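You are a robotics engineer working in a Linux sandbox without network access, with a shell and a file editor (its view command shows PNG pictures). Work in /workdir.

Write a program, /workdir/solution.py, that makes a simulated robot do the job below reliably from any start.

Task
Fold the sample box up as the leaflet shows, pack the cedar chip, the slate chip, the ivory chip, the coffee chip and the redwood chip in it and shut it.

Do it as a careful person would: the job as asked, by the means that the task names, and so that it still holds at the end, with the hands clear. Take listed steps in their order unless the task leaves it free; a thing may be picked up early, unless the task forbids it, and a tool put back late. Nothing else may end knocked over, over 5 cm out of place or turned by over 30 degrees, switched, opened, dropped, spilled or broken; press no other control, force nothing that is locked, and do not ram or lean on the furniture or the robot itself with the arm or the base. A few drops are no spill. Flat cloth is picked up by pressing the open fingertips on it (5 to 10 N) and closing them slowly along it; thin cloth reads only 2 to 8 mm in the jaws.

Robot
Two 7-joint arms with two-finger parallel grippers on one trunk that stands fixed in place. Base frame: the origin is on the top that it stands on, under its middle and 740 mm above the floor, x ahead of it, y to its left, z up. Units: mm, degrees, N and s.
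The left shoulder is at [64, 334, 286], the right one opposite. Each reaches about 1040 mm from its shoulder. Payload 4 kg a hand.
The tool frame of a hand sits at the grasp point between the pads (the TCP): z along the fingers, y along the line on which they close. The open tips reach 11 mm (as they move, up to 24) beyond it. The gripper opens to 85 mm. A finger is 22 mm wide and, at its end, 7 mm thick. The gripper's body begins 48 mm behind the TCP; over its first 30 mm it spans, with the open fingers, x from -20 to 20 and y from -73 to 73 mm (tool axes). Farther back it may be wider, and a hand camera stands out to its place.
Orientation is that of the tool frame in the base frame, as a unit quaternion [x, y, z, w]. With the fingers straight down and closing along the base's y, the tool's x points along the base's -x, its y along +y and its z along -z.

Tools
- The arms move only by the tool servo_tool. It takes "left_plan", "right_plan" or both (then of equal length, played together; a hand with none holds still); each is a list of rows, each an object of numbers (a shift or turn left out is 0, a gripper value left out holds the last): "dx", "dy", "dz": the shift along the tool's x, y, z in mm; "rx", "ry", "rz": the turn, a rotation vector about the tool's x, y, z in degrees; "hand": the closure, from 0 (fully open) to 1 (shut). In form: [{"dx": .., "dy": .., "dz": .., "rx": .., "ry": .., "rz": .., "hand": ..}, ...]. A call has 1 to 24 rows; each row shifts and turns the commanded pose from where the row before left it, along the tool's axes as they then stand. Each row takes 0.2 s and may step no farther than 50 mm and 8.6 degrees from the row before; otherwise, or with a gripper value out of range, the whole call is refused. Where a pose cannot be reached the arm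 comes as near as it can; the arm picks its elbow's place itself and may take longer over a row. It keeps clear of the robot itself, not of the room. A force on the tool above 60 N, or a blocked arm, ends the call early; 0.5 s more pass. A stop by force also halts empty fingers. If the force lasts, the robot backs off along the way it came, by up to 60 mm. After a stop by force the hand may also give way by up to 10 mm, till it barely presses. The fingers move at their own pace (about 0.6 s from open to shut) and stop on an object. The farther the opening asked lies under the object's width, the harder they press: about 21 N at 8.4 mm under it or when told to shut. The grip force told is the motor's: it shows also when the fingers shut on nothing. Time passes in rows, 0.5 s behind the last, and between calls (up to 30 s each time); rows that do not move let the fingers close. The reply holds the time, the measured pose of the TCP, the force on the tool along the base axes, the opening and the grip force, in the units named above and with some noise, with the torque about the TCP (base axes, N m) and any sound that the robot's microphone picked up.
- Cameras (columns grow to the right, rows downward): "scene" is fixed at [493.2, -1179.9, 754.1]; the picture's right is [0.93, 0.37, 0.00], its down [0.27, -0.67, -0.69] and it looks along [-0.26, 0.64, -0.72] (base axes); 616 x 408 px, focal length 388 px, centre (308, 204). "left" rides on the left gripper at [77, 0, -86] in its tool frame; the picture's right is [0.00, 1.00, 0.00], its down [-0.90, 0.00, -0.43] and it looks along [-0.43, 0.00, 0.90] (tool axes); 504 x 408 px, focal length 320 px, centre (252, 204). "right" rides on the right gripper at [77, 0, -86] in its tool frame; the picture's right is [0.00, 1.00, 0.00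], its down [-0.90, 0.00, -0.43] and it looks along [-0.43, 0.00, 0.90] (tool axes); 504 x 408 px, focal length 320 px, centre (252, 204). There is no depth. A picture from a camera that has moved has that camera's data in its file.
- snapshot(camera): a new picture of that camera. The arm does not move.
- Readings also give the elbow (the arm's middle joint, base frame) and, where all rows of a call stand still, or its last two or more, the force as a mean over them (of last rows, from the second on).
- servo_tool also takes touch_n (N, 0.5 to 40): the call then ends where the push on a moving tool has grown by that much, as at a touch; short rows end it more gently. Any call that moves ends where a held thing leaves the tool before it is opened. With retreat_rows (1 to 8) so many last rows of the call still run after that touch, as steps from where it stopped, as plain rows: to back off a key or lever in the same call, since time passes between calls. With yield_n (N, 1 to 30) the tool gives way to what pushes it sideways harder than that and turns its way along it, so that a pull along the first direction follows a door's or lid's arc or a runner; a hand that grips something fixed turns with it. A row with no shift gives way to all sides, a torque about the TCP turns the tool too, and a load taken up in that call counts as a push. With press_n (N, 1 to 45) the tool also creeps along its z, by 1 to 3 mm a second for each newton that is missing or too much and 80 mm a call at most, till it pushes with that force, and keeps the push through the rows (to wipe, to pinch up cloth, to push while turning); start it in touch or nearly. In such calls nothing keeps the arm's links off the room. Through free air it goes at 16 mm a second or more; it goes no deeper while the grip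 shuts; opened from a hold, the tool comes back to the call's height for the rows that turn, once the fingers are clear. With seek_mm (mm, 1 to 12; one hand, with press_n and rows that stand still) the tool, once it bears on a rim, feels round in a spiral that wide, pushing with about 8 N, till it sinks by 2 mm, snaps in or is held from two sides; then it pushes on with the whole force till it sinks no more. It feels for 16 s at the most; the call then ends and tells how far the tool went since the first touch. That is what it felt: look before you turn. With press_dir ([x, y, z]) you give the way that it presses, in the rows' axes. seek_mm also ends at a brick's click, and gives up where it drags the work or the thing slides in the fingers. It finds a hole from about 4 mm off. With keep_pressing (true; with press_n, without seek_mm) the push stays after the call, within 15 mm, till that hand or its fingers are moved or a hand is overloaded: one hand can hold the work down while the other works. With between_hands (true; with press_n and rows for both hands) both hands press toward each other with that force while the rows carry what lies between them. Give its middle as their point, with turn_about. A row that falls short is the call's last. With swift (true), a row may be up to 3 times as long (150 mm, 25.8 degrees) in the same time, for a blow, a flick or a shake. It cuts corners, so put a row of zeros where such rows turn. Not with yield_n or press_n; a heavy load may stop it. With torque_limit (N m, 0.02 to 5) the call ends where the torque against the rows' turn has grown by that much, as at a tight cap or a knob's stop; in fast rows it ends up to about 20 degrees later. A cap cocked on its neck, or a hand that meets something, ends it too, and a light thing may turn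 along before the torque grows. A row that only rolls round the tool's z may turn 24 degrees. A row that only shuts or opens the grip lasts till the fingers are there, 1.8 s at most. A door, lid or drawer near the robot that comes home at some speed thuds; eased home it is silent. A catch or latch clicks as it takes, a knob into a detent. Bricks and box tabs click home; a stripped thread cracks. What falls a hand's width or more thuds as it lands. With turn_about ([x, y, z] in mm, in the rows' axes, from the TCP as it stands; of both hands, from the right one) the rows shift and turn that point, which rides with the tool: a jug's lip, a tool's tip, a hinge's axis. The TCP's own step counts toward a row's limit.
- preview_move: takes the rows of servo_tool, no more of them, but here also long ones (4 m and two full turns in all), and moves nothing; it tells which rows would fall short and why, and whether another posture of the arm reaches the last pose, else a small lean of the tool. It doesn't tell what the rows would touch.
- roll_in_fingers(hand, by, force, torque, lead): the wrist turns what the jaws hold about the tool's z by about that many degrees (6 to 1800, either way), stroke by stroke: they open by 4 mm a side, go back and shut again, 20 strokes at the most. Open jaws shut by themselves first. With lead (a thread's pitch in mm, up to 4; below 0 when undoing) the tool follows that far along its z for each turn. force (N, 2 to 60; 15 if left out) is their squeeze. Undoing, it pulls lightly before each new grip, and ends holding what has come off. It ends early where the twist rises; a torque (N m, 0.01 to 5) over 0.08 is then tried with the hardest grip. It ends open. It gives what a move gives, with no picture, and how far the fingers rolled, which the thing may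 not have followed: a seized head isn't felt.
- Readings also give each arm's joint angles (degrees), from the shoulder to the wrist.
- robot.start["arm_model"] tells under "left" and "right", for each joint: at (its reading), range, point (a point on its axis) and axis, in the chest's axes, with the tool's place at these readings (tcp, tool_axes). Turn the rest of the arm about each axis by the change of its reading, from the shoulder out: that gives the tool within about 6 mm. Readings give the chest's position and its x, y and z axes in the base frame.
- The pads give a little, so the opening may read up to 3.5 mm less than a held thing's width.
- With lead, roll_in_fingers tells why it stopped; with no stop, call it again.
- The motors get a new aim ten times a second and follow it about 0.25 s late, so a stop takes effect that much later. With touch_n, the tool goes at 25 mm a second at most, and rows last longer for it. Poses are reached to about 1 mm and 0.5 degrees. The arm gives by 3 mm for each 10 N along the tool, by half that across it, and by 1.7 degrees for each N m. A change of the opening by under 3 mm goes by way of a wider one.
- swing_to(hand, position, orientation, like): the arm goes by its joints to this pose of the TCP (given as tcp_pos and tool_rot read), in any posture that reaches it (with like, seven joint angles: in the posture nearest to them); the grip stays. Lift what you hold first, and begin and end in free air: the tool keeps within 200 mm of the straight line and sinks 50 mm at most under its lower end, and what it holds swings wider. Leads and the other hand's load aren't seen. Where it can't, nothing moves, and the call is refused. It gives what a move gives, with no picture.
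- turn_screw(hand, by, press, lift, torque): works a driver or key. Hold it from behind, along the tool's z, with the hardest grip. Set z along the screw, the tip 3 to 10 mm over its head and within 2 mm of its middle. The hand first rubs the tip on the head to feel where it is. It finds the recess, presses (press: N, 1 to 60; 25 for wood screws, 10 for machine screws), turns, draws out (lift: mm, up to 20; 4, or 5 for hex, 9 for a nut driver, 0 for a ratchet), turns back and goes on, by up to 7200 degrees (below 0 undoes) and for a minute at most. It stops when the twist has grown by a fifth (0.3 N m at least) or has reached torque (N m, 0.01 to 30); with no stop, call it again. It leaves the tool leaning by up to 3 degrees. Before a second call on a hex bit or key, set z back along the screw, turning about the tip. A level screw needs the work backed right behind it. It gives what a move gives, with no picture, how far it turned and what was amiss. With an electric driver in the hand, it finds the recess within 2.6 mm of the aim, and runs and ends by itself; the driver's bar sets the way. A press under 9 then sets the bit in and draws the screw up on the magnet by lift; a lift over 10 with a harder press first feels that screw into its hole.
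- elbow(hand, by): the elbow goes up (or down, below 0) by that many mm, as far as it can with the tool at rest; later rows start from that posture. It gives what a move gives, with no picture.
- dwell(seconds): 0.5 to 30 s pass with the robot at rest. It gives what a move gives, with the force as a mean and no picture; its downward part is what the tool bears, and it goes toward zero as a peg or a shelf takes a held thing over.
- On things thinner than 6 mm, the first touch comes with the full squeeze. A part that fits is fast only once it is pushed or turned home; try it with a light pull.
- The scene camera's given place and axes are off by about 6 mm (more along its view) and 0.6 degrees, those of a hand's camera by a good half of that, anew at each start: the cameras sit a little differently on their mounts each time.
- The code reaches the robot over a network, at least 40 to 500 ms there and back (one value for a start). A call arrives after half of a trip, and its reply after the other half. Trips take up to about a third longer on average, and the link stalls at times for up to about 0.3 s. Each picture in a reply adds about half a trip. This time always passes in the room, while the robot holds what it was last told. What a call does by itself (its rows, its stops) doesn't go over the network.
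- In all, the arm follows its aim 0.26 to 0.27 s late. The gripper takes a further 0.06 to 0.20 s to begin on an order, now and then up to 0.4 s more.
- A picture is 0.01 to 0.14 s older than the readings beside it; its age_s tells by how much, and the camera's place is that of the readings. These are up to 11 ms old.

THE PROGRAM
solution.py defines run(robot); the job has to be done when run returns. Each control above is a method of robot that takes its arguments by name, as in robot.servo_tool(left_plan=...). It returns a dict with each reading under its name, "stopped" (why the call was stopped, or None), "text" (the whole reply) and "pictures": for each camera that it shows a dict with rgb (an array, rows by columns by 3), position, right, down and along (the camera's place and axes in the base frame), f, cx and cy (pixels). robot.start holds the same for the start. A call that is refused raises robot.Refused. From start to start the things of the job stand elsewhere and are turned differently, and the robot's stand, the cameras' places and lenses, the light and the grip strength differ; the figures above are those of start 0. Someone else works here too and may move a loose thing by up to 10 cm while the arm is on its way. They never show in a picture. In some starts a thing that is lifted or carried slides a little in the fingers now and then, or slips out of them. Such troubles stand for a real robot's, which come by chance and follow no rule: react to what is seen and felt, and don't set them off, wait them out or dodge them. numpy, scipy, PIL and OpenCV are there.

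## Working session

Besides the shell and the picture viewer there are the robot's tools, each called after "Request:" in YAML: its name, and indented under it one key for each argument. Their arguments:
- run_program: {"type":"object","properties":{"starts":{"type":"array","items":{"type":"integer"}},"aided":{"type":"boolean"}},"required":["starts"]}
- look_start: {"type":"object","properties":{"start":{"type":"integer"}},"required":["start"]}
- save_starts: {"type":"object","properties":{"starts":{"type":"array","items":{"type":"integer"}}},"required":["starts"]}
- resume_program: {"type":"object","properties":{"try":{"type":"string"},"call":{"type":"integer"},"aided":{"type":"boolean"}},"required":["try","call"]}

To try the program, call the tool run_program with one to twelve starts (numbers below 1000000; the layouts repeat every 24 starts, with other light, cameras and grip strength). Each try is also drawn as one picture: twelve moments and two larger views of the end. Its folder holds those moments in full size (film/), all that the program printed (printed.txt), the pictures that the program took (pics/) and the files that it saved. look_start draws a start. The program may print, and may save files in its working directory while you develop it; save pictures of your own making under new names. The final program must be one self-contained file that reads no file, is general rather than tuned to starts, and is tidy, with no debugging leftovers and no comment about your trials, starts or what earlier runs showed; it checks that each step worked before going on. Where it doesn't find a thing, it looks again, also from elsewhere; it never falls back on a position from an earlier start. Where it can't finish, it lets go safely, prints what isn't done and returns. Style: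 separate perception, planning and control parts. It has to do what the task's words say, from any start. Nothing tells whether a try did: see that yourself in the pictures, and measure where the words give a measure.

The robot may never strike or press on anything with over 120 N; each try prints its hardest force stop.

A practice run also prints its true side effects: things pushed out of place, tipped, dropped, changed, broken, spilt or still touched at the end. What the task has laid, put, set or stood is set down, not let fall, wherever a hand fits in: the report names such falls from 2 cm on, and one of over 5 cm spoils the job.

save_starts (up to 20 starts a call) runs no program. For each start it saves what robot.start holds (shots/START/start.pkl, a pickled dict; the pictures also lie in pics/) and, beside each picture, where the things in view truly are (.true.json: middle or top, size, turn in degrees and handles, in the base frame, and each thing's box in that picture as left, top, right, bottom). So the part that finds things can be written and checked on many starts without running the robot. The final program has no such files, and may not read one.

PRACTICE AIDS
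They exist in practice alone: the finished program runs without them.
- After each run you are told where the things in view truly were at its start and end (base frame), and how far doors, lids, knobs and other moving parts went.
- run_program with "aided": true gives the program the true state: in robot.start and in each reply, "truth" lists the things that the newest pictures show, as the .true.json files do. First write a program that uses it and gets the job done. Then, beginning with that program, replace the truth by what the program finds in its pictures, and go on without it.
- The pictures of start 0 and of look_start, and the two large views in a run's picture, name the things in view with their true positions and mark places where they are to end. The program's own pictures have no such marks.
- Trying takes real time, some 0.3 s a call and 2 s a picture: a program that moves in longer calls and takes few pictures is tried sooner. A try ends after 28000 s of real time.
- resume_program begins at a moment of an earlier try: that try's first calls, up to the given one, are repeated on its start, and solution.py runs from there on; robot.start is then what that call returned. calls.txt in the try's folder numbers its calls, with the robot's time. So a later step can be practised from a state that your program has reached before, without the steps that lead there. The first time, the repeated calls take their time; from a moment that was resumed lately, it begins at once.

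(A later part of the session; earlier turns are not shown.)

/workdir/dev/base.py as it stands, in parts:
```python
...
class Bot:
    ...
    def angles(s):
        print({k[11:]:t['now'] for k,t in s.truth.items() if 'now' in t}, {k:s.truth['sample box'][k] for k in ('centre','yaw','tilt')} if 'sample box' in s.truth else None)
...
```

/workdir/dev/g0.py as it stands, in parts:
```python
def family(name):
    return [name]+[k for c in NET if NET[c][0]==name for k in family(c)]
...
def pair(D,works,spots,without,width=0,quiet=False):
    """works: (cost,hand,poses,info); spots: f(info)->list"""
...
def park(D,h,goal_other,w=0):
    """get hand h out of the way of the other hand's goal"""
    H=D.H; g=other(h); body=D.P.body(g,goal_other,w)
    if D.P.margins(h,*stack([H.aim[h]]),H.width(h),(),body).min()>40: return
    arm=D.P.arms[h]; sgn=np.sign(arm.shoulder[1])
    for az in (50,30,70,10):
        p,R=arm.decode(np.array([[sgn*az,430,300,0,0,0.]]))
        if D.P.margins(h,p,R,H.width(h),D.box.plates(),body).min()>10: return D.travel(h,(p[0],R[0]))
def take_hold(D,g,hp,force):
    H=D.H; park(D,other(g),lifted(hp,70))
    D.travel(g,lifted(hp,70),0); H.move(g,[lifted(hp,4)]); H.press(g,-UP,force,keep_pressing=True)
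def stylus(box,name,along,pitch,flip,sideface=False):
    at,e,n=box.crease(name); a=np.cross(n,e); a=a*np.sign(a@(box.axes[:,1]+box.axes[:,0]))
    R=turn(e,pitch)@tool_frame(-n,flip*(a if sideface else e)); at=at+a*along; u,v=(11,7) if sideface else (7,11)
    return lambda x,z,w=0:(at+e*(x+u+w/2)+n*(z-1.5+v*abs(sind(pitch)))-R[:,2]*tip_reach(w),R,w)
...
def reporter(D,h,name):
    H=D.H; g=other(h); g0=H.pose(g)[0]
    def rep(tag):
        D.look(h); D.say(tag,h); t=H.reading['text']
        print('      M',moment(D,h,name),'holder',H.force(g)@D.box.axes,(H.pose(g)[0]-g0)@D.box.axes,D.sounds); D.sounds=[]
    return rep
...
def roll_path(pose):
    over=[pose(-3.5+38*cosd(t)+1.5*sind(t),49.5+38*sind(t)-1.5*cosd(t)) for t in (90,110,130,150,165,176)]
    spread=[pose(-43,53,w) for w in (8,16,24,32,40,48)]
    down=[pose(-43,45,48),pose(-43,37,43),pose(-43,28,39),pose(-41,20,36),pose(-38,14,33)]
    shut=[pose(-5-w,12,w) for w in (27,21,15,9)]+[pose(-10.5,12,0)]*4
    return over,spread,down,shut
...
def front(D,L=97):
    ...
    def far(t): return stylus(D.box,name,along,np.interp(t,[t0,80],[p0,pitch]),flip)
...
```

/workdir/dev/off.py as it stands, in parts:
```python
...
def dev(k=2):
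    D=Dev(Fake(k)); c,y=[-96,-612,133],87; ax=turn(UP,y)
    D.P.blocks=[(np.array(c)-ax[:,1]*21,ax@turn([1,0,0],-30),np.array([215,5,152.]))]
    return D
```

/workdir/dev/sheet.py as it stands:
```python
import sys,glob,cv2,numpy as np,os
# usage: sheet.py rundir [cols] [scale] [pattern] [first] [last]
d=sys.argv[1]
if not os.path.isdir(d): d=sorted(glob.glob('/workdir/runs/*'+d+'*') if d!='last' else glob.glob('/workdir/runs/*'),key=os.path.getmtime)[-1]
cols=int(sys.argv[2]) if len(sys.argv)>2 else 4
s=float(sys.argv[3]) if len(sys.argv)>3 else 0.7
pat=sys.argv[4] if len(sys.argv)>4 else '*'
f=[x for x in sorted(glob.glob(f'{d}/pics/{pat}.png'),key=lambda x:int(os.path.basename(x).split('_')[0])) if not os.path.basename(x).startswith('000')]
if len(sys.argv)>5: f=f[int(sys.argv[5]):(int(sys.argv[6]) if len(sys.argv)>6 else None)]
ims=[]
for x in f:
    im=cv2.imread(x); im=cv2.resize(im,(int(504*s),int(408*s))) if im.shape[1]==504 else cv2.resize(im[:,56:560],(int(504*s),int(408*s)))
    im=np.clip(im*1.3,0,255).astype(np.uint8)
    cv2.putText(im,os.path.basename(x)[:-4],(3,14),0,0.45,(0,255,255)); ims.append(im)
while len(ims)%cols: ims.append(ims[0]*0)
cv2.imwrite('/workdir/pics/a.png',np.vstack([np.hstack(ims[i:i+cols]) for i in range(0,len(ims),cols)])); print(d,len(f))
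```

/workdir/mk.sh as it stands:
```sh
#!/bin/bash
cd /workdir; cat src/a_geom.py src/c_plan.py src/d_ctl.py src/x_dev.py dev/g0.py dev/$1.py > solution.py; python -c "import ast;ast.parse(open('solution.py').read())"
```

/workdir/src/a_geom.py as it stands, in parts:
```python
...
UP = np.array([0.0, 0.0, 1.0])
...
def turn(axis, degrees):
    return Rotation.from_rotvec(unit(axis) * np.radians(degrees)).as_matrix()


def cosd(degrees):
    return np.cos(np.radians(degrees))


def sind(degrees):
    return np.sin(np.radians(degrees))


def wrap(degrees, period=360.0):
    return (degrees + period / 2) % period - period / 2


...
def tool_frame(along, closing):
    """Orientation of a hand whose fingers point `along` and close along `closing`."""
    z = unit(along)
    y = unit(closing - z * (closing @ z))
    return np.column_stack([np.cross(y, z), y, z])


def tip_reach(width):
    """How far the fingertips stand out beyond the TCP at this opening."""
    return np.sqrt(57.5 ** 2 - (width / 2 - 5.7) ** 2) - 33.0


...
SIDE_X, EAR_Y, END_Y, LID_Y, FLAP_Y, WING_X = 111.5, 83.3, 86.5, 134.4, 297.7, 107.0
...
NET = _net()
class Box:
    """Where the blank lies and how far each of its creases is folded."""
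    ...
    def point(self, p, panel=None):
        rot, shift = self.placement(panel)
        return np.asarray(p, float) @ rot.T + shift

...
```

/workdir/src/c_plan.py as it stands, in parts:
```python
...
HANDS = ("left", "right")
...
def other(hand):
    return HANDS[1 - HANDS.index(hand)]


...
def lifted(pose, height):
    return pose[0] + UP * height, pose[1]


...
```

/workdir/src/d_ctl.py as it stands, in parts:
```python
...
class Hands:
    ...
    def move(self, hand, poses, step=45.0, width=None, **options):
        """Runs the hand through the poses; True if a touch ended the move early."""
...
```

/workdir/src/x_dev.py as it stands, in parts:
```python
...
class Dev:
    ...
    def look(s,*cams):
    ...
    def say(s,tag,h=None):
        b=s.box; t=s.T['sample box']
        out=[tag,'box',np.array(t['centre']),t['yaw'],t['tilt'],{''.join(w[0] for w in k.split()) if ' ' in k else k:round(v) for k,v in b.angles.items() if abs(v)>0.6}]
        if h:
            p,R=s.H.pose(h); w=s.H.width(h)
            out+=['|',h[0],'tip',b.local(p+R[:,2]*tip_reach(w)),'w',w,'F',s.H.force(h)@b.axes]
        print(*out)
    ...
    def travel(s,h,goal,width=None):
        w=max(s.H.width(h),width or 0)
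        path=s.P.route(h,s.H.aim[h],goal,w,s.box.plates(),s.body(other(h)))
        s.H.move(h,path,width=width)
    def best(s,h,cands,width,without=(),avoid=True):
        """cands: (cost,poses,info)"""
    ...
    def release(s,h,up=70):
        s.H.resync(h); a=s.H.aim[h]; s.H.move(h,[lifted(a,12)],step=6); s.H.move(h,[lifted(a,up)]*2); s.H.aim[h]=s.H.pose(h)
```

```bash
cd /workdir; cat runs/041*/printed.txt | cut -c1-220 | tail -30; cat >> dev/g0.py <<'EOF'
def tilt(D,h,name,goal,end,angle,z=10):
    """grip side `name`, carry to goal, rock the box about its front (end=-1) or back (+1) crease"""
    H=D.H; b=D.box; s=np.sign(NET[name][2][0]); dy=wrap(goal.yaw-b.yaw); c=[]; Y=end*55
    for pitch in range(-30,31,10):
        for flip in (1,-1):
            def pose(t,X=SIDE_X,z=z,w=0,a=0,pitch=pitch,flip=flip):
                m=Box(b.origin*(1-t)+goal.origin*t,b.yaw+dy*t); R=turn(m.axes[:,0],pitch)@tool_frame(-UP,flip*m.axes[:,0])
                p=m.point([s*X,Y,z+11*abs(sind(pitch))])-R[:,2]*tip_reach(0); Q=turn(m.axes[:,0],-end*a); pv=m.point([0,end*END_Y,0])
                return pv+Q@(p-pv),Q@R,w
            X=SIDE_X+30*cosd(b.angles[name])
            c.append((abs(pitch)*0.3,[pose(0,X,100,40),pose(0,X,z,40),pose(0,X-3,z,20),pose(0),pose(0),pose(0)]+[pose(t) for t in np.linspace(0,1,6)[1:]]+[pose(1,a=angle*k/4) for k in (1,2,3,4)]+[pose(1),pose(1,X,z,40),pose(1,X,z,40),pose(1,X,100,40)],(Y,pitch)))
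    park(D,other(h),c[0][1][0][:2],40)
    poses,_=D.best(h,c,30,without=NET)
    D.travel(h,poses[0][:2],40); H.move(h,poses[1:11],step=15); D.look(h); D.say('carried',h)
    for p in poses[11:16]:
        H.move(h,[p],step=8); D.look(h,'scene'); D.say('tilt',h); print('   moment',np.array(H.reading[h+'_moment'])@D.box.axes*100)
    H.move(h,poses[16:],step=15); D.look(h); D.say('free',h)
EOF
cat > dev/g2.py <<'EOF'
def run(robot):
    D=Dev(robot); H=D.H; D.leaf=([-96,-612,133],87); D.look('scene','right','left')
    tilt(D,'right','left side',Box((320,-540),160),-1,44)
    front(D); D.look(); D.say('FRONT')
EOF
./mk.sh g2
```

```text
 best right 31.5 (0, 0)
carried box [ 321. -540.    2.] 160.0 0 {'rs': 70, 'rfe': 78, 'rbe': -12, 'ls': 74, 'lfe': 79, 'lbe': -7} | r tip [-124.6    0.7  102.6] w 40.0 F [ 0.1  0.3 -0.2]
 pair -15.0 left [25, -20, 1] (25.0, 45.0, 30, -5, 1)
  [5 -4.1 10.7 9.7]  [11 -2.7 14.5 9.4]  [14 -1.4 16.3 9.6]in 13 box [ 322. -544.    2.] 160.0 0 {'rs': 70, 'rfe': 78, 'rbe': -12, 'ls': 74, 'lfe': 79, 'lbe': -7} | l tip [  21.9 -198.2    1.1] w 0.0 F [  4.  -16.3   9.6
      M -1.01 holder [ 3.1  2.5 23.1] [-1.9  3.   0.3] []
3 box [ 322. -544.    2.] 160.0 0 {'rs': 70, 'rfe': 78, 'rbe': -12, 'ls': 74, 'lfe': 79, 'lbe': -7} | l tip [  21.9 -197.7    1.3] w 0.0 F [ -0.1 -13.2   0.8]
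      M -0.09 holder [ 1.9  3.3 22.9] [-2.   3.3  0.3] []
7 box [ 321. -545.    2.] 161.0 0 {'fw': 2, 'wt': 2, 'iw': 2, 'rs': 70, 'rfe': 78, 'rbe': -12, 'ls': 74, 'lfe': 79, 'lbe': -7} | l tip [  18.2 -198.7    7.4] w 0.0 F [ -0.6 -11.5   0.9]
      M -0.03 holder [ 2.3  4.1 22.6] [-1.9  4.2  0.2] []
12 box [ 321. -545.    2.] 161.0 0 {'fw': 4, 'wt': 6, 'iw': 5, 'rs': 70, 'rfe': 78, 'rbe': -12, 'ls': 74, 'lfe': 79, 'lbe': -7} | l tip [  18.2 -196.7   17.5] w 0.0 F [  0.1 -13.7   1.1]
      M 0.11 holder [ 2.7  5.6 22.7] [-2.   4.5  0.2] []
17 box [ 321. -545.    2.] 161.0 0 {'fw': 7, 'wt': 10, 'iw': 9, 'rs': 70, 'rfe': 78, 'rbe': -12, 'ls': 74, 'lfe': 79, 'lbe': -7} | l tip [  18.4 -193.4   28. ] w 0.0 F [ -1.2 -11.2   2.3]
      M 0.07 holder [ 2.2  4.4 23.1] [-2.   4.6  0.2] []
23 box [ 321. -545.    1.] 161.0 0 {'fw': 9, 'wt': 14, 'iw': 13, 'rs': 70, 'rfe': 78, 'rbe': -12, 'ls': 74, 'lfe': 79, 'lbe': -7} | l tip [  18.7 -188.    38.7] w 0.0 F [ -0.2 -11.9   3.9]
      M 0.07 holder [ 1.   5.1 22.9] [-2.   4.7  0.2] []
30 box [ 321. -545.    1.] 161.0 0 {'fw': 12, 'wt': 23, 'iw': 14, 'rs': 70, 'rfe': 78, 'rbe': -12, 'ls': 74, 'lfe': 79, 'lbe': -7} | l tip [  18.4 -179.9   50. ] w 0.0 F [ 0.3 -8.2  3. ]
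      M 0.14 holder [ 2.6  5.4 22.3] [-2.1  4.8  0.2] []
38 box [ 321. -545.    1.] 161.0 0 {'fw': 19, 'wt': 26, 'iw': 14, 'rs': 70, 'rfe': 78, 'rbe': -12, 'ls': 74, 'lfe': 79, 'lbe': -7} | l tip [  18.7 -171.5   61.2] w 0.0 F [-2.7 -5.   1.9]
      M 0.15 holder [ 2.   5.6 22.2] [-2.1  4.8  0.2] []
```

Request:
resume_program:
  try: "runs/039_start2"
  call: 112
  aided: true

```text
start 2: the program ran to its end; ended at 304 s after 56 calls; force stops 0; side effects: none; picture: runs/043_start2/film.png
truly, at the start (base frame, mm): sample box middle [285.0, -547.0, 2.0], turned -179.0 degrees; cedar chip middle [235.0, -258.0, 10.0], turned -21.0 degrees; sample box inside top [285.0, -548.0, 3.0], turned -179.0 degrees; slate chip middle [335.0, -249.0, 10.0], turned -178.0 degrees; ivory chip middle [273.0, -144.0, 10.0], turned 155.0 degrees; coffee chip middle [152.0, -151.0, 10.0], turned -4.0 degrees; redwood chip middle [144.0, -254.0, 10.0], turned -98.0 degrees; sample box left side middle [420.0, -544.0, 2.0], turned to 0.0 degrees (shut 90.0, open 0.0); sample box left back ear middle [422.0, -654.0, 2.0], turned to 0.0 degrees (shut 90.0, open 0.0); sample box left front ear middle [418.0, -431.0, 2.0], turned to -0.0 degrees (shut 90.0, open 0.0); sample box left lid wing middle [415.0, -763.0, 2.0], turned to 0.0 degrees (shut 90.0, open 0.0); sample box back wall middle [287.0, -657.0, 2.0], turned to -0.0 degrees (shut 90.0, open 0.0); sample box front wall middle [282.0, -436.0, 2.0], turned to -0.0 degrees (shut 90.0, open 0.0); sample box lid middle [289.0, -763.0, 2.0], turned to 0.0 degrees (shut 90.0, open 0.0); sample box wall top middle [282.0, -408.0, 2.0], turned to -0.0 degrees (shut 90.0, open 0.0); sample box inner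 wall middle [281.0, -382.0, 2.0], turned to -0.0 degrees (shut 90.0, open 0.0)
truly, at the end (base frame, mm): sample box middle [307.0, -562.0, 2.0], turned 145.0 degrees; sample box inside top [306.0, -563.0, 3.0], turned 145.0 degrees; slate chip middle [335.0, -249.0, 10.0], turned -178.0 degrees; ivory chip middle [273.0, -144.0, 10.0], turned 155.0 degrees; coffee chip middle [152.0, -151.0, 10.0], turned -4.0 degrees; redwood chip middle [144.0, -254.0, 10.0], turned -98.0 degrees; sample box right side middle [210.0, -493.0, 24.0], turned to 71.3 degrees (shut 90.0, open 0.0); sample box right front ear middle [283.0, -436.0, 33.0], turned to 77.8 degrees (shut 90.0, open 0.0); sample box inner wall middle [382.0, -457.0, 42.0], turned to 2.5 degrees (shut 90.0, open 0.0); sample box left front ear middle [433.0, -542.0, 33.0], turned to 78.7 degrees (shut 90.0, open 0.0); sample box wall top middle [384.0, -453.0, 15.0], turned to 84.1 degrees (shut 90.0, open 0.0); sample box front wall middle [371.0, -472.0, 7.0], turned to 12.3 degrees (shut 90.0, open 0.0); sample box right back ear middle [142.0, -579.0, 22.0], turned to -12.0 degrees (shut 90.0, open 0.0); sample box back wall middle [243.0, -652.0, 2.0], turned to 0.0 degrees (shut 90.0, open 0.0); sample box left side middle [404.0, -631.0, 25.0], turned to 72.4 degrees (shut 90.0, open 0.0); sample box left back ear middle [343.0, -722.0, 23.0], turned to -7.3 degrees (shut 90.0, open 0.0)
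truly, parts that move: sample box left side turns from 90 (shut) to 0 (open) degrees: 0 at the start, 0 to 89.9 on the way, 72.4 at the end; sample box left back ear turns from 90 (shut) to 0 (open) degrees: 0 at the start, -7.3 to 0 on the way, -7.3 at the end; sample box left front ear turns from 90 (shut) to 0 (open) degrees: -0 at the start, -0 to 106.7 on the way, 78.7 at the end; sample box left lid wing turns from 90 (shut) to 0 (open) degrees: 0 at the start, 0 to 0 on the way, 0 at the end; sample box back wall turns from 90 (shut) to 0 (open) degrees: -0 at the start, -2.3 to 0.1 on the way, 0 at the end; sample box front wall turns from 90 (shut) to 0 (open) degrees: -0 at the start, -0 to 47 on the way, 12.3 at the end; sample box lid turns from 90 (shut) to 0 (open) degrees: 0 at the start, 0 to 0.1 on the way, 0.1 at the end; sample box wall top turns from 90 (shut) to 0 (open) degrees: -0 at the start, -1.3 to 155.3 on the way, 84.1 at the end
77, 'rbe': -12, 'ls': 74, 'lfe': 79, 'lbe': -7} | r tip [ -57.9 -200.1   15.7] w 0.0 F [-1.8 -5.3  0.6]
      M 0.01 holder [ 3.  -2.5 21.9] [-0.7  2.5  0. ] []
42.043956796742464 box [ 319. -553.    2.] 157.0 0 {'fw': 31, 'wt': 6, 'iw': 5, 'rs': 70, 'rfe': 77, 'rbe': -12, 'ls': 74, 'lfe': 79, 'lbe': -7} | r tip [ -57.8 -181.7   54.5] w 0.0 F [-0.2 -9.1  5. ]
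      M 0.04 holder [ 2.4  1.1 22.8] [-0.8  6.  -0.1] []
65 box [ 317. -557.    2.] 156.0 0 {'fw': 39, 'wt': 30, 'iw': 14, 'rs': 70, 'rfe': 77, 'rbe': -12, 'ls': 74, 'lfe': 79, 'lbe': -7} | r tip [ -59.2 -145.2   78.8] w 0.0 F [ 0.4 -5.6  4.7]
      M 0.19 holder [ 1.6  3.6 24. ] [-0.3  7.6 -0.2] []
95 box [ 304. -566.    2.] 147.0 0 {'fw': 47, 'wt': 46, 'iw': 14, 'rs': 70, 'rfe': 77, 'rbe': -12, 'ls': 74, 'lfe': 79, 'lbe': -7} | r tip [ -54.4 -113.2   87.6] w 0.0 F [-1.1 -7.7  2.8]
      M 0.61 holder [ 5.4  6.  22.8] [ 3.  11.4  0. ] []
over1 box [ 304. -566.    2.] 147.0 0 {'fw': 39, 'wt': 62, 'iw': 13, 'rs': 70, 'rfe': 77, 'rbe': -12, 'ls': 74, 'lfe': 79, 'lbe': -7} | r tip [ -47.3 -109.8   80.7] w 0.0 F [-0.  -5.9  6.5]
      M 0.36 holder [ 5.5  6.3 24.3] [ 2.7 11.2 -0.1] []
over box [ 304. -569.    2.] 145.0 0 {'fw': 23, 'wt': 108, 'iw': 12, 'rs': 72, 'rfe': 88, 'rbe': -12, 'ls': 75, 'lfe': 88, 'lbe': -7} | r tip [-45.6 -94.9  53.6] w 0.0 F [ 1.8 -0.3  2.9]
      M 0.01 holder [ 2.6  5.9 23.4] [0.6 9.8 0. ] []
spread box [ 304. -569.    2.] 145.0 0 {'fw': 23, 'wt': 111, 'iw': 10, 'rs': 72, 'rfe': 90, 'rbe': -12, 'ls': 74, 'lfe': 90, 'lbe': -7} | r tip [ -41.2 -117.6   52.8] w 48.3 F [ 0.1 -1.2  2.7]
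      M -0.01 holder [ 3.4  4.9 22.6] [0.6 9.7 0. ] []
down box [ 304. -569.    2.] 145.0 0 {'fw': 7, 'wt': 155, 'iw': 9, 'rs': 72, 'rfe': 106, 'rbe': -12, 'ls': 74, 'lfe': 107, 'lbe': -7} | r tip [ -41.9 -113.9   15.5] w 33.4 F [-0.7  1.1  5.4]
      M -0.12 holder [ 2.5  5.9 24.4] [0.6 9.7 0. ] []
shut box [ 304. -569.    2.] 145.0 0 {'wt': 141, 'iw': 6, 'rs': 71, 'rfe': 87, 'rbe': -12, 'ls': 73, 'lfe': 87, 'lbe': -7} | r tip [ -38.6 -127.3   12.3] w 0.0 F [-0.6 -2.3  3.5]
      M -0.09 holder [ 2.4  5.2 24.1] [0.5 9.5 0. ] []
free box [ 304. -569.    2.] 145.0 0 {'fw': 12, 'wt': 84, 'iw': 3, 'rs': 71, 'rfe': 78, 'rbe': -12, 'ls': 72, 'lfe': 79, 'lbe': -7} | r tip [ -37.5 -130.6   97.5] w 30.1 F [ 0.2  0.6 -1.4]
      M -0.01 holder [ 3.   5.1 23. ] [0.4 9.5 0. ] []
FRONT box [ 307. -562.    2.] 145.0 0 {'fw': 12, 'wt': 84, 'iw': 2, 'rs': 71, 'rfe': 78, 'rbe': -12, 'ls': 72, 'lfe': 79, 'lbe': -7}
```

```bash
cd /workdir; cut -c1-230 runs/043_start2/printed.txt | head -30; cat runs/043_start2/calls.txt | sed -n 112,175p | cut -c1-100 | head -60
```

```text
 best right 17.1 (-55, 0)
carried box [ 320. -540.    2.] 160.0 0 {'rs': 70, 'rfe': 78, 'rbe': -12, 'ls': 90, 'lfe': 79, 'lbe': -7} | r tip [-110.9  -54.8   10.5] w 2.9 F [1.3 0.9 4.1]
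tilt box [ 321. -537.   17.] 160.0 11 {'fw': 10, 'bw': -2, 'rs': 70, 'rfe': 78, 'rbe': -12, 'ls': 90, 'lfe': 79, 'lbe': -7} | r tip [-111.9  -54.6   16.5] w 2.9 F [-0.5  1.5  3.5]
   moment [-29.6  -6.5   7. ]
tilt box [ 323. -533.   34.] 160.0 21 {'fw': 20, 'wt': 1, 'bw': -2, 'rs': 70, 'rfe': 78, 'rbe': -12, 'ls': 89, 'lfe': 80, 'lbe': -7} | r tip [-111.5  -53.7   22.6] w 2.9 F [ 0.1 -0.6  4.5]
   moment [-51.6 -33.7 -12. ]
tilt box [ 325. -526.   48.] 160.0 32 {'fw': 32, 'wt': 1, 'bw': -2, 'rs': 70, 'rfe': 77, 'rbe': -12, 'ls': 90, 'lfe': 85, 'lbe': -7} | r tip [-111.9  -50.5   26.6] w 2.9 F [ 0.2 -1.3  5.9]
   moment [-34.2 -11.4   1. ]
tilt box [ 329. -518.   61.] 160.0 43 {'fw': 44, 'wt': 1, 'bw': -2, 'rs': 70, 'rfe': 77, 'rbe': -12, 'ls': 90, 'lfe': 86, 'lbe': -7} | r tip [-111.4  -46.8   30.5] w 2.9 F [1.4 1.5 6. ]
   moment [-21.8 -13.2   3. ]
tilt box [ 320. -540.    2.] 160.0 0 {'fw': 17, 'wt': 1, 'rs': 70, 'rfe': 77, 'rbe': -12, 'ls': 90, 'lfe': 81, 'lbe': -7} | r tip [-111.8  -54.2   10.9] w 2.9 F [-0.2  1.   5.3]
   moment [  6.  -10.6  -5. ]
free box [ 320. -540.    2.] 160.0 0 {'fw': 17, 'wt': 1, 'rs': 70, 'rfe': 77, 'rbe': -12, 'ls': 74, 'lfe': 79, 'lbe': -7} | r tip [-124.3  -55.5  101.3] w 40.2 F [ 0.5 -0.4  0.5]
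 pair -5.0 right [-60, 0, -1, 0] (60.0, 0.0, -15, 35, -1)
hold box [ 322. -545.    2.] 160.0 0 {'fw': 17, 'wt': 1, 'rs': 70, 'rfe': 77, 'rbe': -12, 'ls': 74, 'lfe': 79, 'lbe': -7} | l tip [62.5 -1.4  8.6] w 0.0 F [ 5.7 -6.9 23. ]
edge 98.19613259283771 31.989166875050714
bite box [ 322. -548.    2.] 159.0 0 {'fw': 14, 'wt': -1, 'iw': -1, 'rs': 70, 'rfe': 77, 'rbe': -12, 'ls': 74, 'lfe': 79, 'lbe': -7} | r tip [ -57.9 -200.1   15.7] w 0.0 F [-1.8 -5.3  0.6]
      M 0.01 holder [ 3.  -2.5 21.9] [-0.7  2.5  0. ] []
42.043956796742464 box [ 319. -553.    2.] 157.0 0 {'fw': 31, 'wt': 6, 'iw': 5, 'rs': 70, 'rfe': 77, 'rbe': -12, 'ls': 74, 'lfe': 79, 'lbe': -7} | r tip [ -57.8 -181.7   54.5] w 0.0 F [-0.2 -9.1  5. ]
      M 0.04 holder [ 2.4  1.1 22.8] [-0.8  6.  -0.1] []
65 box [ 317. -557.    2.] 156.0 0 {'fw': 39, 'wt': 30, 'iw': 14, 'rs': 70, 'rfe': 77, 'rbe': -12, 'ls': 74, 'lfe': 79, 'lbe': -7} | r tip [ -59.2 -145.2   78.8] w 0.0 F [ 0.4 -5.6  4.7]
      M 0.19 holder [ 1.6  3.6 24. ] [-0.3  7.6 -0.2] []
95 box [ 304. -566.    2.] 147.0 0 {'fw': 47, 'wt': 46, 'iw': 14, 'rs': 70, 'rfe': 77, 'rbe': -12, 'ls': 74, 'lfe': 79, 'lbe': -7} | r tip [ -54.4 -113.2   87.6] w 0.0 F [-1.1 -7.7  2.8]
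      M 0.61 holder [ 5.4  6.  22.8] [ 3.  11.4  0. ] []
over1 box [ 304. -566.    2.] 147.0 0 {'fw': 39, 'wt': 62, 'iw': 13, 'rs': 70, 'rfe': 77, 'rbe': -12, 'ls': 74, 'lfe': 79, 'lbe': -7} | r tip [ -47.3 -109.8   80.7] w 0.0 F [-0.  -5.9  6.5]
      M 0.36 holder [ 5.5  6.3 24.3] [ 2.7 11.2 -0.1] []
over box [ 304. -569.    2.] 145.0 0 {'fw': 23, 'wt': 108, 'iw': 12, 'rs': 72, 'rfe': 88, 'rbe': -12, 'ls': 75, 'lfe': 88, 'lbe': -7} | r tip [-45.6 -94.9  53.6] w 0.0 F [ 1.8 -0.3  2.9]
      M 0.01 holder [ 2.6  5.9 23.4] [0.6 9.8 0. ] []
spread box [ 304. -569.    2.] 145.0 0 {'fw': 23, 'wt': 111, 'iw': 10, 'rs': 72, 'rfe': 90, 'rbe': -12, 'ls': 74, 'lfe': 90, 'lbe': -7} | r tip [ -41.2 -117.6   52.8] w 48.3 F [ 0.1 -1.2  2.7]
      M -0.01 holder [ 3.4  4.9 22.6] [0.6 9.7 0. ] []
112 214.6 s snapshot
113 214.9 s snapshot
114 215.2 s snapshot
115 215.6 s snapshot
116 221.2 s servo_tool
117 226.9 s servo_tool
118 228.0 s servo_tool
119 231.6 s servo_tool
120 236.5 s servo_tool
121 236.7 s snapshot
122 238.1 s servo_tool
123 238.2 s snapshot
124 238.6 s snapshot
125 239.8 s servo_tool
126 240.0 s snapshot
127 240.3 s snapshot
128 241.6 s servo_tool
129 241.8 s snapshot
130 242.1 s snapshot
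131 243.3 s servo_tool
132 243.5 s snapshot
133 243.8 s snapshot
134 246.6 s servo_tool
135 246.8 s snapshot
136 247.2 s snapshot
137 249.8 s servo_tool
138 250.0 s snapshot
139 254.5 s servo_tool
140 260.1 s servo_tool
141 266.5 s servo_tool
142 268.4 s servo_tool
143 270.7 s servo_tool
144 270.9 s snapshot
145 275.8 s servo_tool
146 278.1 s servo_tool
147 278.3 s snapshot
148 280.5 s servo_tool
149 280.7 s snapshot
150 283.2 s servo_tool
151 283.4 s snapshot
152 286.0 s servo_tool
153 286.2 s snapshot
154 287.9 s servo_tool
155 288.1 s snapshot
156 289.7 s servo_tool
157 289.9 s snapshot
158 292.0 s servo_tool
159 292.2 s snapshot
160 294.0 s servo_tool
161 294.2 s snapshot
162 296.7 s servo_tool
163 296.9 s snapshot
164 299.5 s servo_tool
165 299.7 s snapshot
166 301.0 s servo_tool
167 303.1 s servo_tool
168 303.3 s snapshot
```

View /workdir/runs/043_start2/film.png

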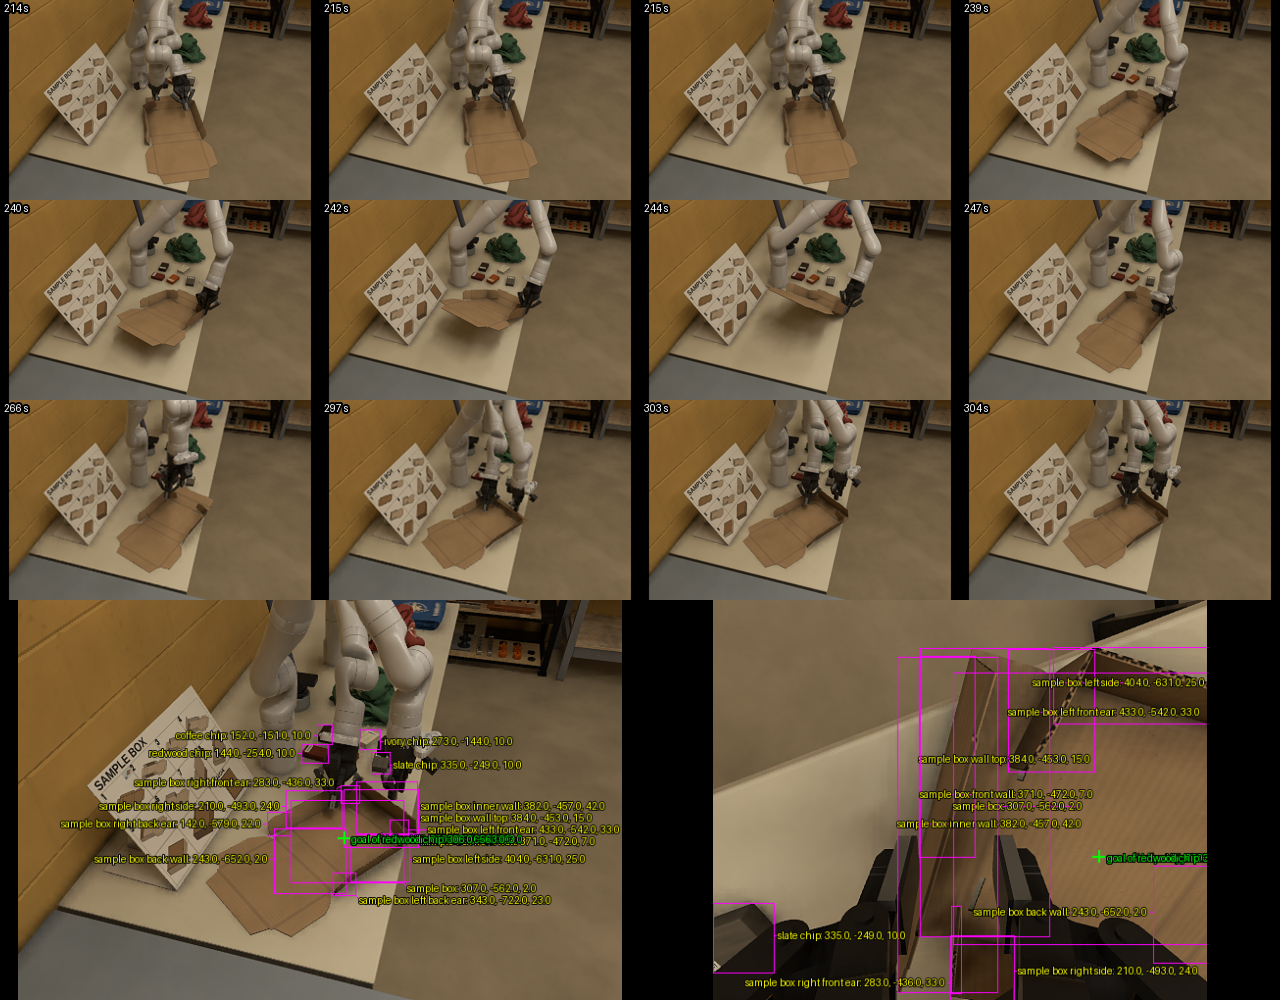

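```bash
cd /workdir
cat dev/off.py; cat >> dev/g0.py <<'EOF'
def front_plan(D,L=100,quiet=False):
    name='front wall'; W=[]; t0=max(D.box.angles[name],25)
    for h in HANDS:
      for along in (-75,-50,-25,0,25,50,75):
        for pitch in range(-20,21,10):
          for p0 in range(-30,31,15):
           for flip in (1,-1):
            pose=stylus(D.box,name,along,pitch,flip); far=stylus(D.box,name,along,p0,flip)
            if flip==1 and p0==0 and h=='x': continue
            W.append((abs(pitch)*0.7+abs(p0)*0.3+abs(along)*0.1,h,[far(L+5,120),far(L,25),pose(0,80),pose(-43,53,48),pose(-38,14,33)],(along,pitch,flip,p0)))
    return pair(D,W,lambda i:[(abs(X-i[0])*0.4+abs(Y)*0.02,X,Y) for X in (-75,-50,-25,0,25,50,75) for Y in (0,35,70)],family(name)+['right front ear','left front ear'],24,quiet)
EOF
cat > dev/m1.py <<'EOF'
import sys; sys.path.insert(0,'dev')
from off import *
import off,time
D=dev(2)
ang={'right side':72,'left side':72,'right front ear':78,'left front ear':78,'front wall':33}
for yaw in range(90,300,20):
    row=[]
    for xy in ((260,-500),(320,-500),(260,-570),(320,-570),(320,-640)):
        D.box=Box(xy,yaw,ang)
        try:
            b=front_plan(D,quiet=True); row.append('%4d %s %3d %3d'%(b[0],b[1][0],b[3][0]-b[5][0],b[3][1]))
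        except Trouble: row.append('      -       ')
    print(yaw,' | '.join(row),flush=True)
EOF
./mk.sh g2; time python dev/m1.py
```

```text
import pickle,sys,time; sys.path.insert(0,'/workdir')
from solution import *
class Fake:
    def __init__(s,k): s.start=pickle.load(open(f'/workdir/shots/{k}/start.pkl','rb'))
def dev(k=2):
    D=Dev(Fake(k)); c,y=[-96,-612,133],87; ax=turn(UP,y)
    D.P.blocks=[(np.array(c)-ax[:,1]*21,ax@turn([1,0,0],-30),np.array([215,5,152.]))]
    return D
90   -8 r   0  10 |  -16 r   0   0 |   -9 r   0   0 |  -10 r   0   0 |    2 r   0   0
110   -6 r   0  10 |  -11 r   0   0 |   -1 r -25   0 |  -10 r   0   0 |    6 r   0   0
130    4 r -25   0 |   -5 r   0  10 |   15 r -25   0 |    0 r -25   0 |       -       
150   15 r -25  10 |    4 r -25  10 |   30 r -50  10 |   20 r -50  20 |       -       
170   32 r -50  10 |   18 r -25  10 |   42 r -75  10 |   37 r -50   0 |       -       
190   56 r -100  10 |   31 r -50  10 |   68 r -100  20 |   48 r -100  10 |       -       
210       -        |   53 r -75  20 |       -        |   86 r -150  10 |       -       
230    6 l   0  20 |       -        |   31 r  50 -10 |   36 r  25 -10 |       -       
250   12 r   0 -20 |   14 r   0 -10 |   12 r   0 -20 |   18 r   0 -10 |       -       
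270    1 r   0 -10 |    1 r   0 -10 |    0 r   0 -10 |    3 r   0 -10 |   12 r   0   0
290   -5 r   0 -10 |   -5 r   0 -10 |   -1 r   0 -10 |    0 r   0   0 |    7 r   0   0
real	0m19.244s
user	0m31.701s
sys	0m0.380s
```

```bash
cd /workdir; cat >> dev/g0.py <<'EOF'
def front(D,L=99):
    H=D.H; name='front wall'
    h,poses,info,hp=front_plan(D); g=other(h); along,pitch,flip,p0=info
    take_hold(D,g,hp,24); D.look(g); D.say('hold',g); rep=reporter(D,h,name)
    t0=D.box.angles[name]
    pose=stylus(D.box,name,along,pitch,flip)
    def far(t): return stylus(D.box,name,along,np.interp(t,[t0,80],[p0,pitch]),flip)
    def up(t,back=0): return far(t)(L*cosd(t)+5+back,L*sind(t)-np.interp(t,[t0,65,90],[28,14,26]))
    a=up(t0,12); D.travel(h,lifted(a,80)); H.move(h,[a],step=20)
    for ts in ((t0,t0+8,t0+16),(t0+24,65),(75,85),(90,95)):
        H.move(h,[up(t) for t in ts],step=8); rep(ts[-1])
    def on(t,r): return pose(-3.5+r*cosd(t)+1.5*sind(t),49.5+r*sind(t)-1.5*cosd(t))
    over=[on(t,np.interp(t,[90,176],[27,38])) for t in (110,130,150,165,178)]
    _,spread,down,shut=roll_path(pose)
    for tag,part in zip(('over1','over','spread','down1','down','shut1','shut'),(over[:2],over[2:],spread,down[:2],down[2:],shut[:3],shut[3:])):
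        H.move(h,part,step=10); rep(tag)
    H.move(h,[pose(-10.5-15,12,30)]*3+[pose(-25.5,100,30)]); rep('free'); D.release(g)
EOF
sed -i 's/for pitch in range(-30,31,10):\n        for flip/XX/' dev/g0.py
python - <<'EOF'
s=open('/workdir/dev/g0.py').read()
s=s.replace("c.append((abs(pitch)*0.3,[pose(0,X,100,40),pose(0,X,z,40)","c.append((abs(pitch-end*angle/2)*0.3,[pose(0,X,100,40),pose(0,X,z,40)")
s=s.replace("""    for p in poses[11:16]:
        H.move(h,[p],step=8); D.look(h,'scene'); D.say('tilt',h); print('   moment',np.array(H.reading[h+'_moment'])@D.box.axes*100)""","""    H.move(h,poses[11:15],step=8); D.look(h,'scene'); D.say('tilt',h); print('   moment',np.array(H.reading[h+'_moment'])@D.box.axes*100)
    H.move(h,poses[13:10:-1]+[poses[15]],step=8)""")
open('/workdir/dev/g0.py','w').write(s)
EOF
cat > dev/g2.py <<'EOF'
def run(robot):
    D=Dev(robot); H=D.H; D.leaf=([-96,-612,133],87); D.look('scene','right','left')
    tilt(D,'right','left side',Box((325,-525),138),-1,66)
    front(D); D.look(); D.say('FRONT')
EOF
./mk.sh g2
```

```text
(no output)
```

Request:
resume_program:
  try: "runs/039_start2"
  call: 112
  aided: true

```text
start 2: the program ran to its end; ended at 310 s after 52 calls; force stops 0; side effects: none; picture: runs/044_start2/film.png
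truly, at the start (base frame, mm): sample box middle [285.0, -547.0, 2.0], turned -179.0 degrees; cedar chip middle [235.0, -258.0, 10.0], turned -21.0 degrees; sample box inside top [285.0, -548.0, 3.0], turned -179.0 degrees; slate chip middle [335.0, -249.0, 10.0], turned -178.0 degrees; ivory chip middle [273.0, -144.0, 10.0], turned 155.0 degrees; coffee chip middle [152.0, -151.0, 10.0], turned -4.0 degrees; redwood chip middle [144.0, -254.0, 10.0], turned -98.0 degrees; sample box left side middle [420.0, -544.0, 2.0], turned to 0.0 degrees (shut 90.0, open 0.0); sample box left back ear middle [422.0, -654.0, 2.0], turned to 0.0 degrees (shut 90.0, open 0.0); sample box left front ear middle [418.0, -431.0, 2.0], turned to -0.0 degrees (shut 90.0, open 0.0); sample box left lid wing middle [415.0, -763.0, 2.0], turned to 0.0 degrees (shut 90.0, open 0.0); sample box back wall middle [287.0, -657.0, 2.0], turned to -0.0 degrees (shut 90.0, open 0.0); sample box front wall middle [282.0, -436.0, 2.0], turned to -0.0 degrees (shut 90.0, open 0.0); sample box lid middle [289.0, -763.0, 2.0], turned to 0.0 degrees (shut 90.0, open 0.0); sample box wall top middle [282.0, -408.0, 2.0], turned to -0.0 degrees (shut 90.0, open 0.0); sample box inner wall middle [281.0, -382.0, 2.0], turned to -0.0 degrees (shut 90.0, open 0.0)
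truly, at the end (base frame, mm): sample box middle [327.0, -527.0, 2.0], turned 138.0 degrees; cedar chip middle [235.0, -258.0, 10.0], turned -21.0 degrees; sample box inside top [326.0, -528.0, 3.0], turned 138.0 degrees; slate chip middle [335.0, -249.0, 10.0], turned -178.0 degrees; ivory chip middle [273.0, -144.0, 10.0], turned 155.0 degrees; coffee chip middle [152.0, -151.0, 10.0], turned -4.0 degrees; redwood chip middle [144.0, -254.0, 10.0], turned -98.0 degrees; sample box inner wall middle [397.0, -450.0, 72.0], turned to 1.5 degrees (shut 90.0, open 0.0); sample box wall top middle [401.0, -445.0, 46.0], turned to 44.7 degrees (shut 90.0, open 0.0); sample box right side middle [240.0, -448.0, 25.0], turned to 75.7 degrees (shut 90.0, open 0.0); sample box front wall middle [394.0, -453.0, 22.0], turned to 58.4 degrees (shut 90.0, open 0.0); sample box back wall middle [253.0, -609.0, 2.0], turned to 0.0 degrees (shut 90.0, open 0.0); sample box right back ear middle [163.0, -527.0, 24.0], turned to -9.5 degrees (shut 90.0, open 0.0); sample box left front ear middle [453.0, -523.0, 32.0], turned to 81.6 degrees (shut 90.0, open 0.0); sample box right front ear middle [319.0, -403.0, 32.0], turned to 83.8 degrees (shut 90.0, open 0.0); sample box left side middle [414.0, -606.0, 25.0], turned to 74.3 degrees (shut 90.0, open 0.0)
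truly, parts that move: sample box left side turns from 90 (shut) to 0 (open) degrees: 0 at the start, 0 to 91.9 on the way, 74.3 at the end; sample box left back ear turns from 90 (shut) to 0 (open) degrees: 0 at the start, -7.3 to 0 on the way, -7.3 at the end; sample box left front ear turns from 90 (shut) to 0 (open) degrees: -0 at the start, -0 to 88.9 on the way, 81.6 at the end; sample box left lid wing turns from 90 (shut) to 0 (open) degrees: 0 at the start, 0 to 0 on the way, 0 at the end; sample box back wall turns from 90 (shut) to 0 (open) degrees: -0 at the start, -2.2 to 0.2 on the way, 0 at the end; sample box front wall turns from 90 (shut) to 0 (open) degrees: -0 at the start, -0 to 106.6 on the way, 58.4 at the end; sample box lid turns from 90 (shut) to 0 (open) degrees: 0 at the start, -1 to 0 on the way, -0.2 at the end; sample box wall top turns from 90 (shut) to 0 (open) degrees: -0 at the start, -1.5 to 73.4 on the way, 44.7 at the end
fe': 86, 'rbe': -12, 'ls': 72, 'lfe': 86, 'lbe': -7} | r tip [  -1.3 -106.7   77.7] w 0.0 F [-0.5 -2.   0.1]
      M 0.15 holder [ 2.6 -1.4 23.4] [-1.5  3.1  0.2] []
95 box [ 327. -533.    2.] 138.0 0 {'fw': 93, 'wt': 6, 'iw': 5, 'rs': 70, 'rfe': 86, 'rbe': -12, 'ls': 72, 'lfe': 86, 'lbe': -7} | r tip [ -1.3 -89.7  75.4] w 0.0 F [-0.5 -2.   1.1]
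      M 0.15 holder [ 2.9 -0.5 24.5] [-1.6  3.1  0.2] []
over1 box [ 327. -533.    2.] 138.0 0 {'fw': 99, 'wt': 12, 'iw': 9, 'rs': 69, 'rfe': 86, 'rbe': -12, 'ls': 70, 'lfe': 86, 'lbe': -7} | r tip [  2.4 -73.5  77.7] w 0.0 F [-1.3 -5.   0.5]
      M 0.39 holder [ 3.8 -0.5 24.3] [-1.6  3.1  0.2] []
over box [ 327. -533.    1.] 138.0 0 {'fw': 106, 'wt': 18, 'iw': 10, 'rs': 68, 'rfe': 86, 'rbe': -12, 'ls': 67, 'lfe': 86, 'lbe': -7} | r tip [  2.8 -60.1  71.3] w 0.0 F [  4.7 -13.1  39.4]
      M 2.23 holder [ 0.1 -0.4 22.2] [-1.7  3.5  0.1] []
spread box [ 327. -533.    2.] 138.0 0 {'fw': 107, 'wt': 14, 'iw': 8, 'rs': 65, 'rfe': 146, 'rbe': -10, 'ls': 63, 'lfe': 86, 'lbe': -7} | r tip [  2.2 -77.5  57.8] w 50.4 F [-0.6 -1.5  4.6]
      M 0.15 holder [-0.1  1.3 23. ] [-2.6  4.9  0.1] []
down1 box [ 327. -533.    1.] 138.0 0 {'fw': 103, 'wt': 22, 'iw': 13, 'rs': 64, 'rfe': 130, 'rbe': -10, 'ls': 62, 'lfe': 86, 'lbe': -7} | r tip [  0.6 -74.2  50. ] w 46.1 F [ 3.9 -1.8 20.2]
      M 0.47 holder [ 1.6  0.1 24.2] [-2.7  4.7  0. ] []
down box [ 327. -533.    1.] 138.0 0 {'fw': 86, 'wt': 50, 'iw': 14, 'rs': 66, 'rfe': 107, 'rbe': -10, 'ls': 63, 'lfe': 86, 'lbe': -7} | r tip [  0.1 -77.2  38.6] w 43.3 F [ 8.3 -7.9 46.1]
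      M 1.03 holder [ 2.8 -1.3 24.2] [-2.8  4.1 -0.3] []
shut1 box [ 327. -534.    1.] 138.0 0 {'fw': 77, 'wt': 70, 'iw': 15, 'rs': 72, 'rfe': 107, 'rbe': -10, 'ls': 70, 'lfe': 86, 'lbe': -7} | r tip [  1.1 -84.3  29.3] w 46.5 F [ 2.1  0.7 23.1]
      M 0.2 holder [ 0.2  1.  23.7] [-2.9  4.9 -0.1] []
shut box [ 327. -534.    1.] 138.0 0 {'fw': 73, 'wt': 73, 'iw': 15, 'rs': 73, 'rfe': 107, 'rbe': -10, 'ls': 72, 'lfe': 86, 'lbe': -7} | r tip [  1.1 -87.   28.2] w 46.5 F [ 2.5 -2.2 24.5]
      M 0.21 holder [ 0.2  1.9 23.4] [-2.9  4.9 -0.1] []
free box [ 327. -533.    2.] 138.0 0 {'fw': 59, 'wt': 45, 'iw': 2, 'rs': 76, 'rfe': 84, 'rbe': -10, 'ls': 74, 'lfe': 82, 'lbe': -7} | r tip [  5.8 -84.5  99.4] w 29.5 F [-0.6 -0.4  0. ]
      M 0.04 holder [ 1.   2.3 23.4] [-2.8  4.7 -0.1] []
FRONT box [ 327. -527.    2.] 138.0 0 {'fw': 58, 'wt': 45, 'iw': 2, 'rs': 76, 'rfe': 84, 'rbe': -10, 'ls': 74, 'lfe': 82, 'lbe': -7}
```

```bash
cd /workdir; cut -c1-200 runs/044_start2/printed.txt | head -16; grep -n "" runs/044_start2/calls.txt | sed -n 120,160p | cut -c1-60 | tr '\n' ';'; ls runs/044_start2/pics | tail -40 | grep png | tr '\n' ' '; python dev/sheet.py 044 4 0.7 right.png -14 -1
```

```text
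 best right 42.3 (-55, -30)
carried box [ 325. -525.    2.] 138.0 0 {'rs': 70, 'rfe': 78, 'rbe': -12, 'ls': 90, 'lfe': 79, 'lbe': -7} | r tip [-111.8  -54.6   17.1] w 3.4 F [ 0.1 -0.6  3.4]
tilt box [ 362. -485.   83.] 136.0 66 {'fw': 64, 'bw': -2, 'lid': -1, 'rs': 70, 'rfe': 79, 'rbe': -12, 'ls': 92, 'lfe': 89, 'lbe': -7} | r tip [-109.8  -36.    37.5] w 3.4 F [ 0.7 -1.1  7.1]
   moment [-20.9 -24.4   2. ]
free box [ 326. -524.    2.] 138.0 0 {'fw': 28, 'rs': 70, 'rfe': 79, 'rbe': -12, 'ls': 74, 'lfe': 79, 'lbe': -7} | r tip [-125.7  -52.4  105.3] w 40.2 F [0.5 0.5 0.1]
 pair 1.7 right [0, 10, -1, 0] (25.0, 35.0, 0, 35, -1)
hold box [ 327. -529.    2.] 138.0 0 {'fw': 28, 'rs': 70, 'rfe': 79, 'rbe': -12, 'ls': 74, 'lfe': 79, 'lbe': -7} | l tip [26.5 38.9  8.4] w 0.0 F [ 7.7 -4.4 22.9]
44.3 box [ 327. -533.    2.] 138.0 0 {'fw': 42, 'wt': 2, 'iw': 1, 'rs': 70, 'rfe': 77, 'rbe': -12, 'ls': 74, 'lfe': 79, 'lbe': -7} | r tip [   2.1 -174.2   48.7] w 0.0 F [ 0.2 -3.5  0.8]
      M 0.1 holder [ 3.3 -1.  22.5] [-1.5  3.   0.2] []
65 box [ 327. -533.    2.] 138.0 0 {'fw': 62, 'wt': 5, 'iw': 4, 'rs': 70, 'rfe': 78, 'rbe': -12, 'ls': 74, 'lfe': 80, 'lbe': -7} | r tip [  -0.9 -140.2   76.2] w 0.0 F [ 0.8 -1.6 -0.4]
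      M 0.14 holder [ 3.1 -1.2 23.2] [-1.5  3.1  0.2] []
85 box [ 327. -533.    2.] 138.0 0 {'fw': 81, 'wt': 6, 'iw': 5, 'rs': 70, 'rfe': 86, 'rbe': -12, 'ls': 72, 'lfe': 86, 'lbe': -7} | r tip [  -1.3 -106.7   77.7] w 0.0 F [-0.5 -2.   0.1]
      M 0.15 holder [ 2.6 -1.4 23.4] [-1.5  3.1  0.2] []
95 box [ 327. -533.    2.] 138.0 0 {'fw': 93, 'wt': 6, 'iw': 5, 'rs': 70, 'rfe': 86, 'rbe': -12, 'ls': 72, 'lfe': 86, 'lbe': -7} | r tip [ -1.3 -89.7  75.4] w 0.0 F [-0.5 -2.   1.1]
      M 0.15 holder [ 2.9 -0.5 24.5] [-1.6  3.1  0.2] []
over1 box [ 327. -533.    2.] 138.0 0 {'fw': 99, 'wt': 12, 'iw': 9, 'rs': 69, 'rfe': 86, 'rbe': -12, 'ls': 70, 'lfe': 86, 'lbe': -7} | r tip [  2.4 -73.5  77.7] w 0.0 F [-1.3 -5.   0.5]
120:120 238.3 s servo_tool;121:121 238.5 s snapshot;122:122 241.7 s servo_tool;123:123 241.9 s snapshot;124:124 242.2 s snapshot;125:125 245.5 s servo_tool;126:126 247.8 s servo_tool;127:127 248.1 s snapshot;128:128 252.0 s servo_tool;129:129 257.6 s servo_tool;130:130 263.1 s servo_tool;131:131 264.2 s servo_tool;132:132 265.4 s servo_tool;133:133 267.7 s servo_tool;134:134 267.9 s snapshot;135:135 271.8 s servo_tool;136:136 273.8 s servo_tool;137:137 276.2 s servo_tool;138:138 276.4 s snapshot;139:139 278.6 s servo_tool;140:140 278.9 s snapshot;141:141 280.9 s servo_tool;142:142 281.1 s snapshot;143:143 282.8 s servo_tool;144:144 283.0 s snapshot;145:145 284.4 s servo_tool;146:146 284.6 s snapshot;147:147 286.3 s servo_tool;148:148 286.5 s snapshot;149:149 288.5 s servo_tool;150:150 288.8 s snapshot;151:151 290.5 s servo_tool;152:152 290.7 s snapshot;153:153 292.7 s servo_tool;154:154 292.9 s snapshot;155:155 295.1 s servo_tool;156:156 295.3 s snapshot;157:157 297.2 s servo_tool;158:158 297.4 s snapshot;159:159 305.0 s servo_tool;160:160 306.0 s servo_tool;142_right.png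 143_left.png 150_right.png 153_right.png 154_scene.png 157_right.png 165_left.png 170_right.png 172_right.png 174_right.png 176_right.png 178_right.png 181_right.png 183_right.png 185_right.png 187_right.png 189_right.png 191_right.png 195_right.png 198_scene.png Traceback (most recent call last):
  File "/workdir/dev/sheet.py", line 16, in <module>
    cv2.imwrite('/workdir/pics/a.png',np.vstack([np.hstack(ims[i:i+cols]) for i in range(0,len(ims),cols)])); print(d,len(f))
                                      ~~~~~~~~~^^^^^^^^^^^^^^^^^^^^^^^^^^^^^^^^^^^^^^^^^^^^^^^^^^^^^^^^^^^^
    return _nx.concatenate(arrs, 0, dtype=dtype, casting=casting)
           ~~~~~~~~~~~~~~~^^^^^^^^^^^^^^^^^^^^^^^^^^^^^^^^^^^^^^^
ValueError: need at least one array to concatenate
```

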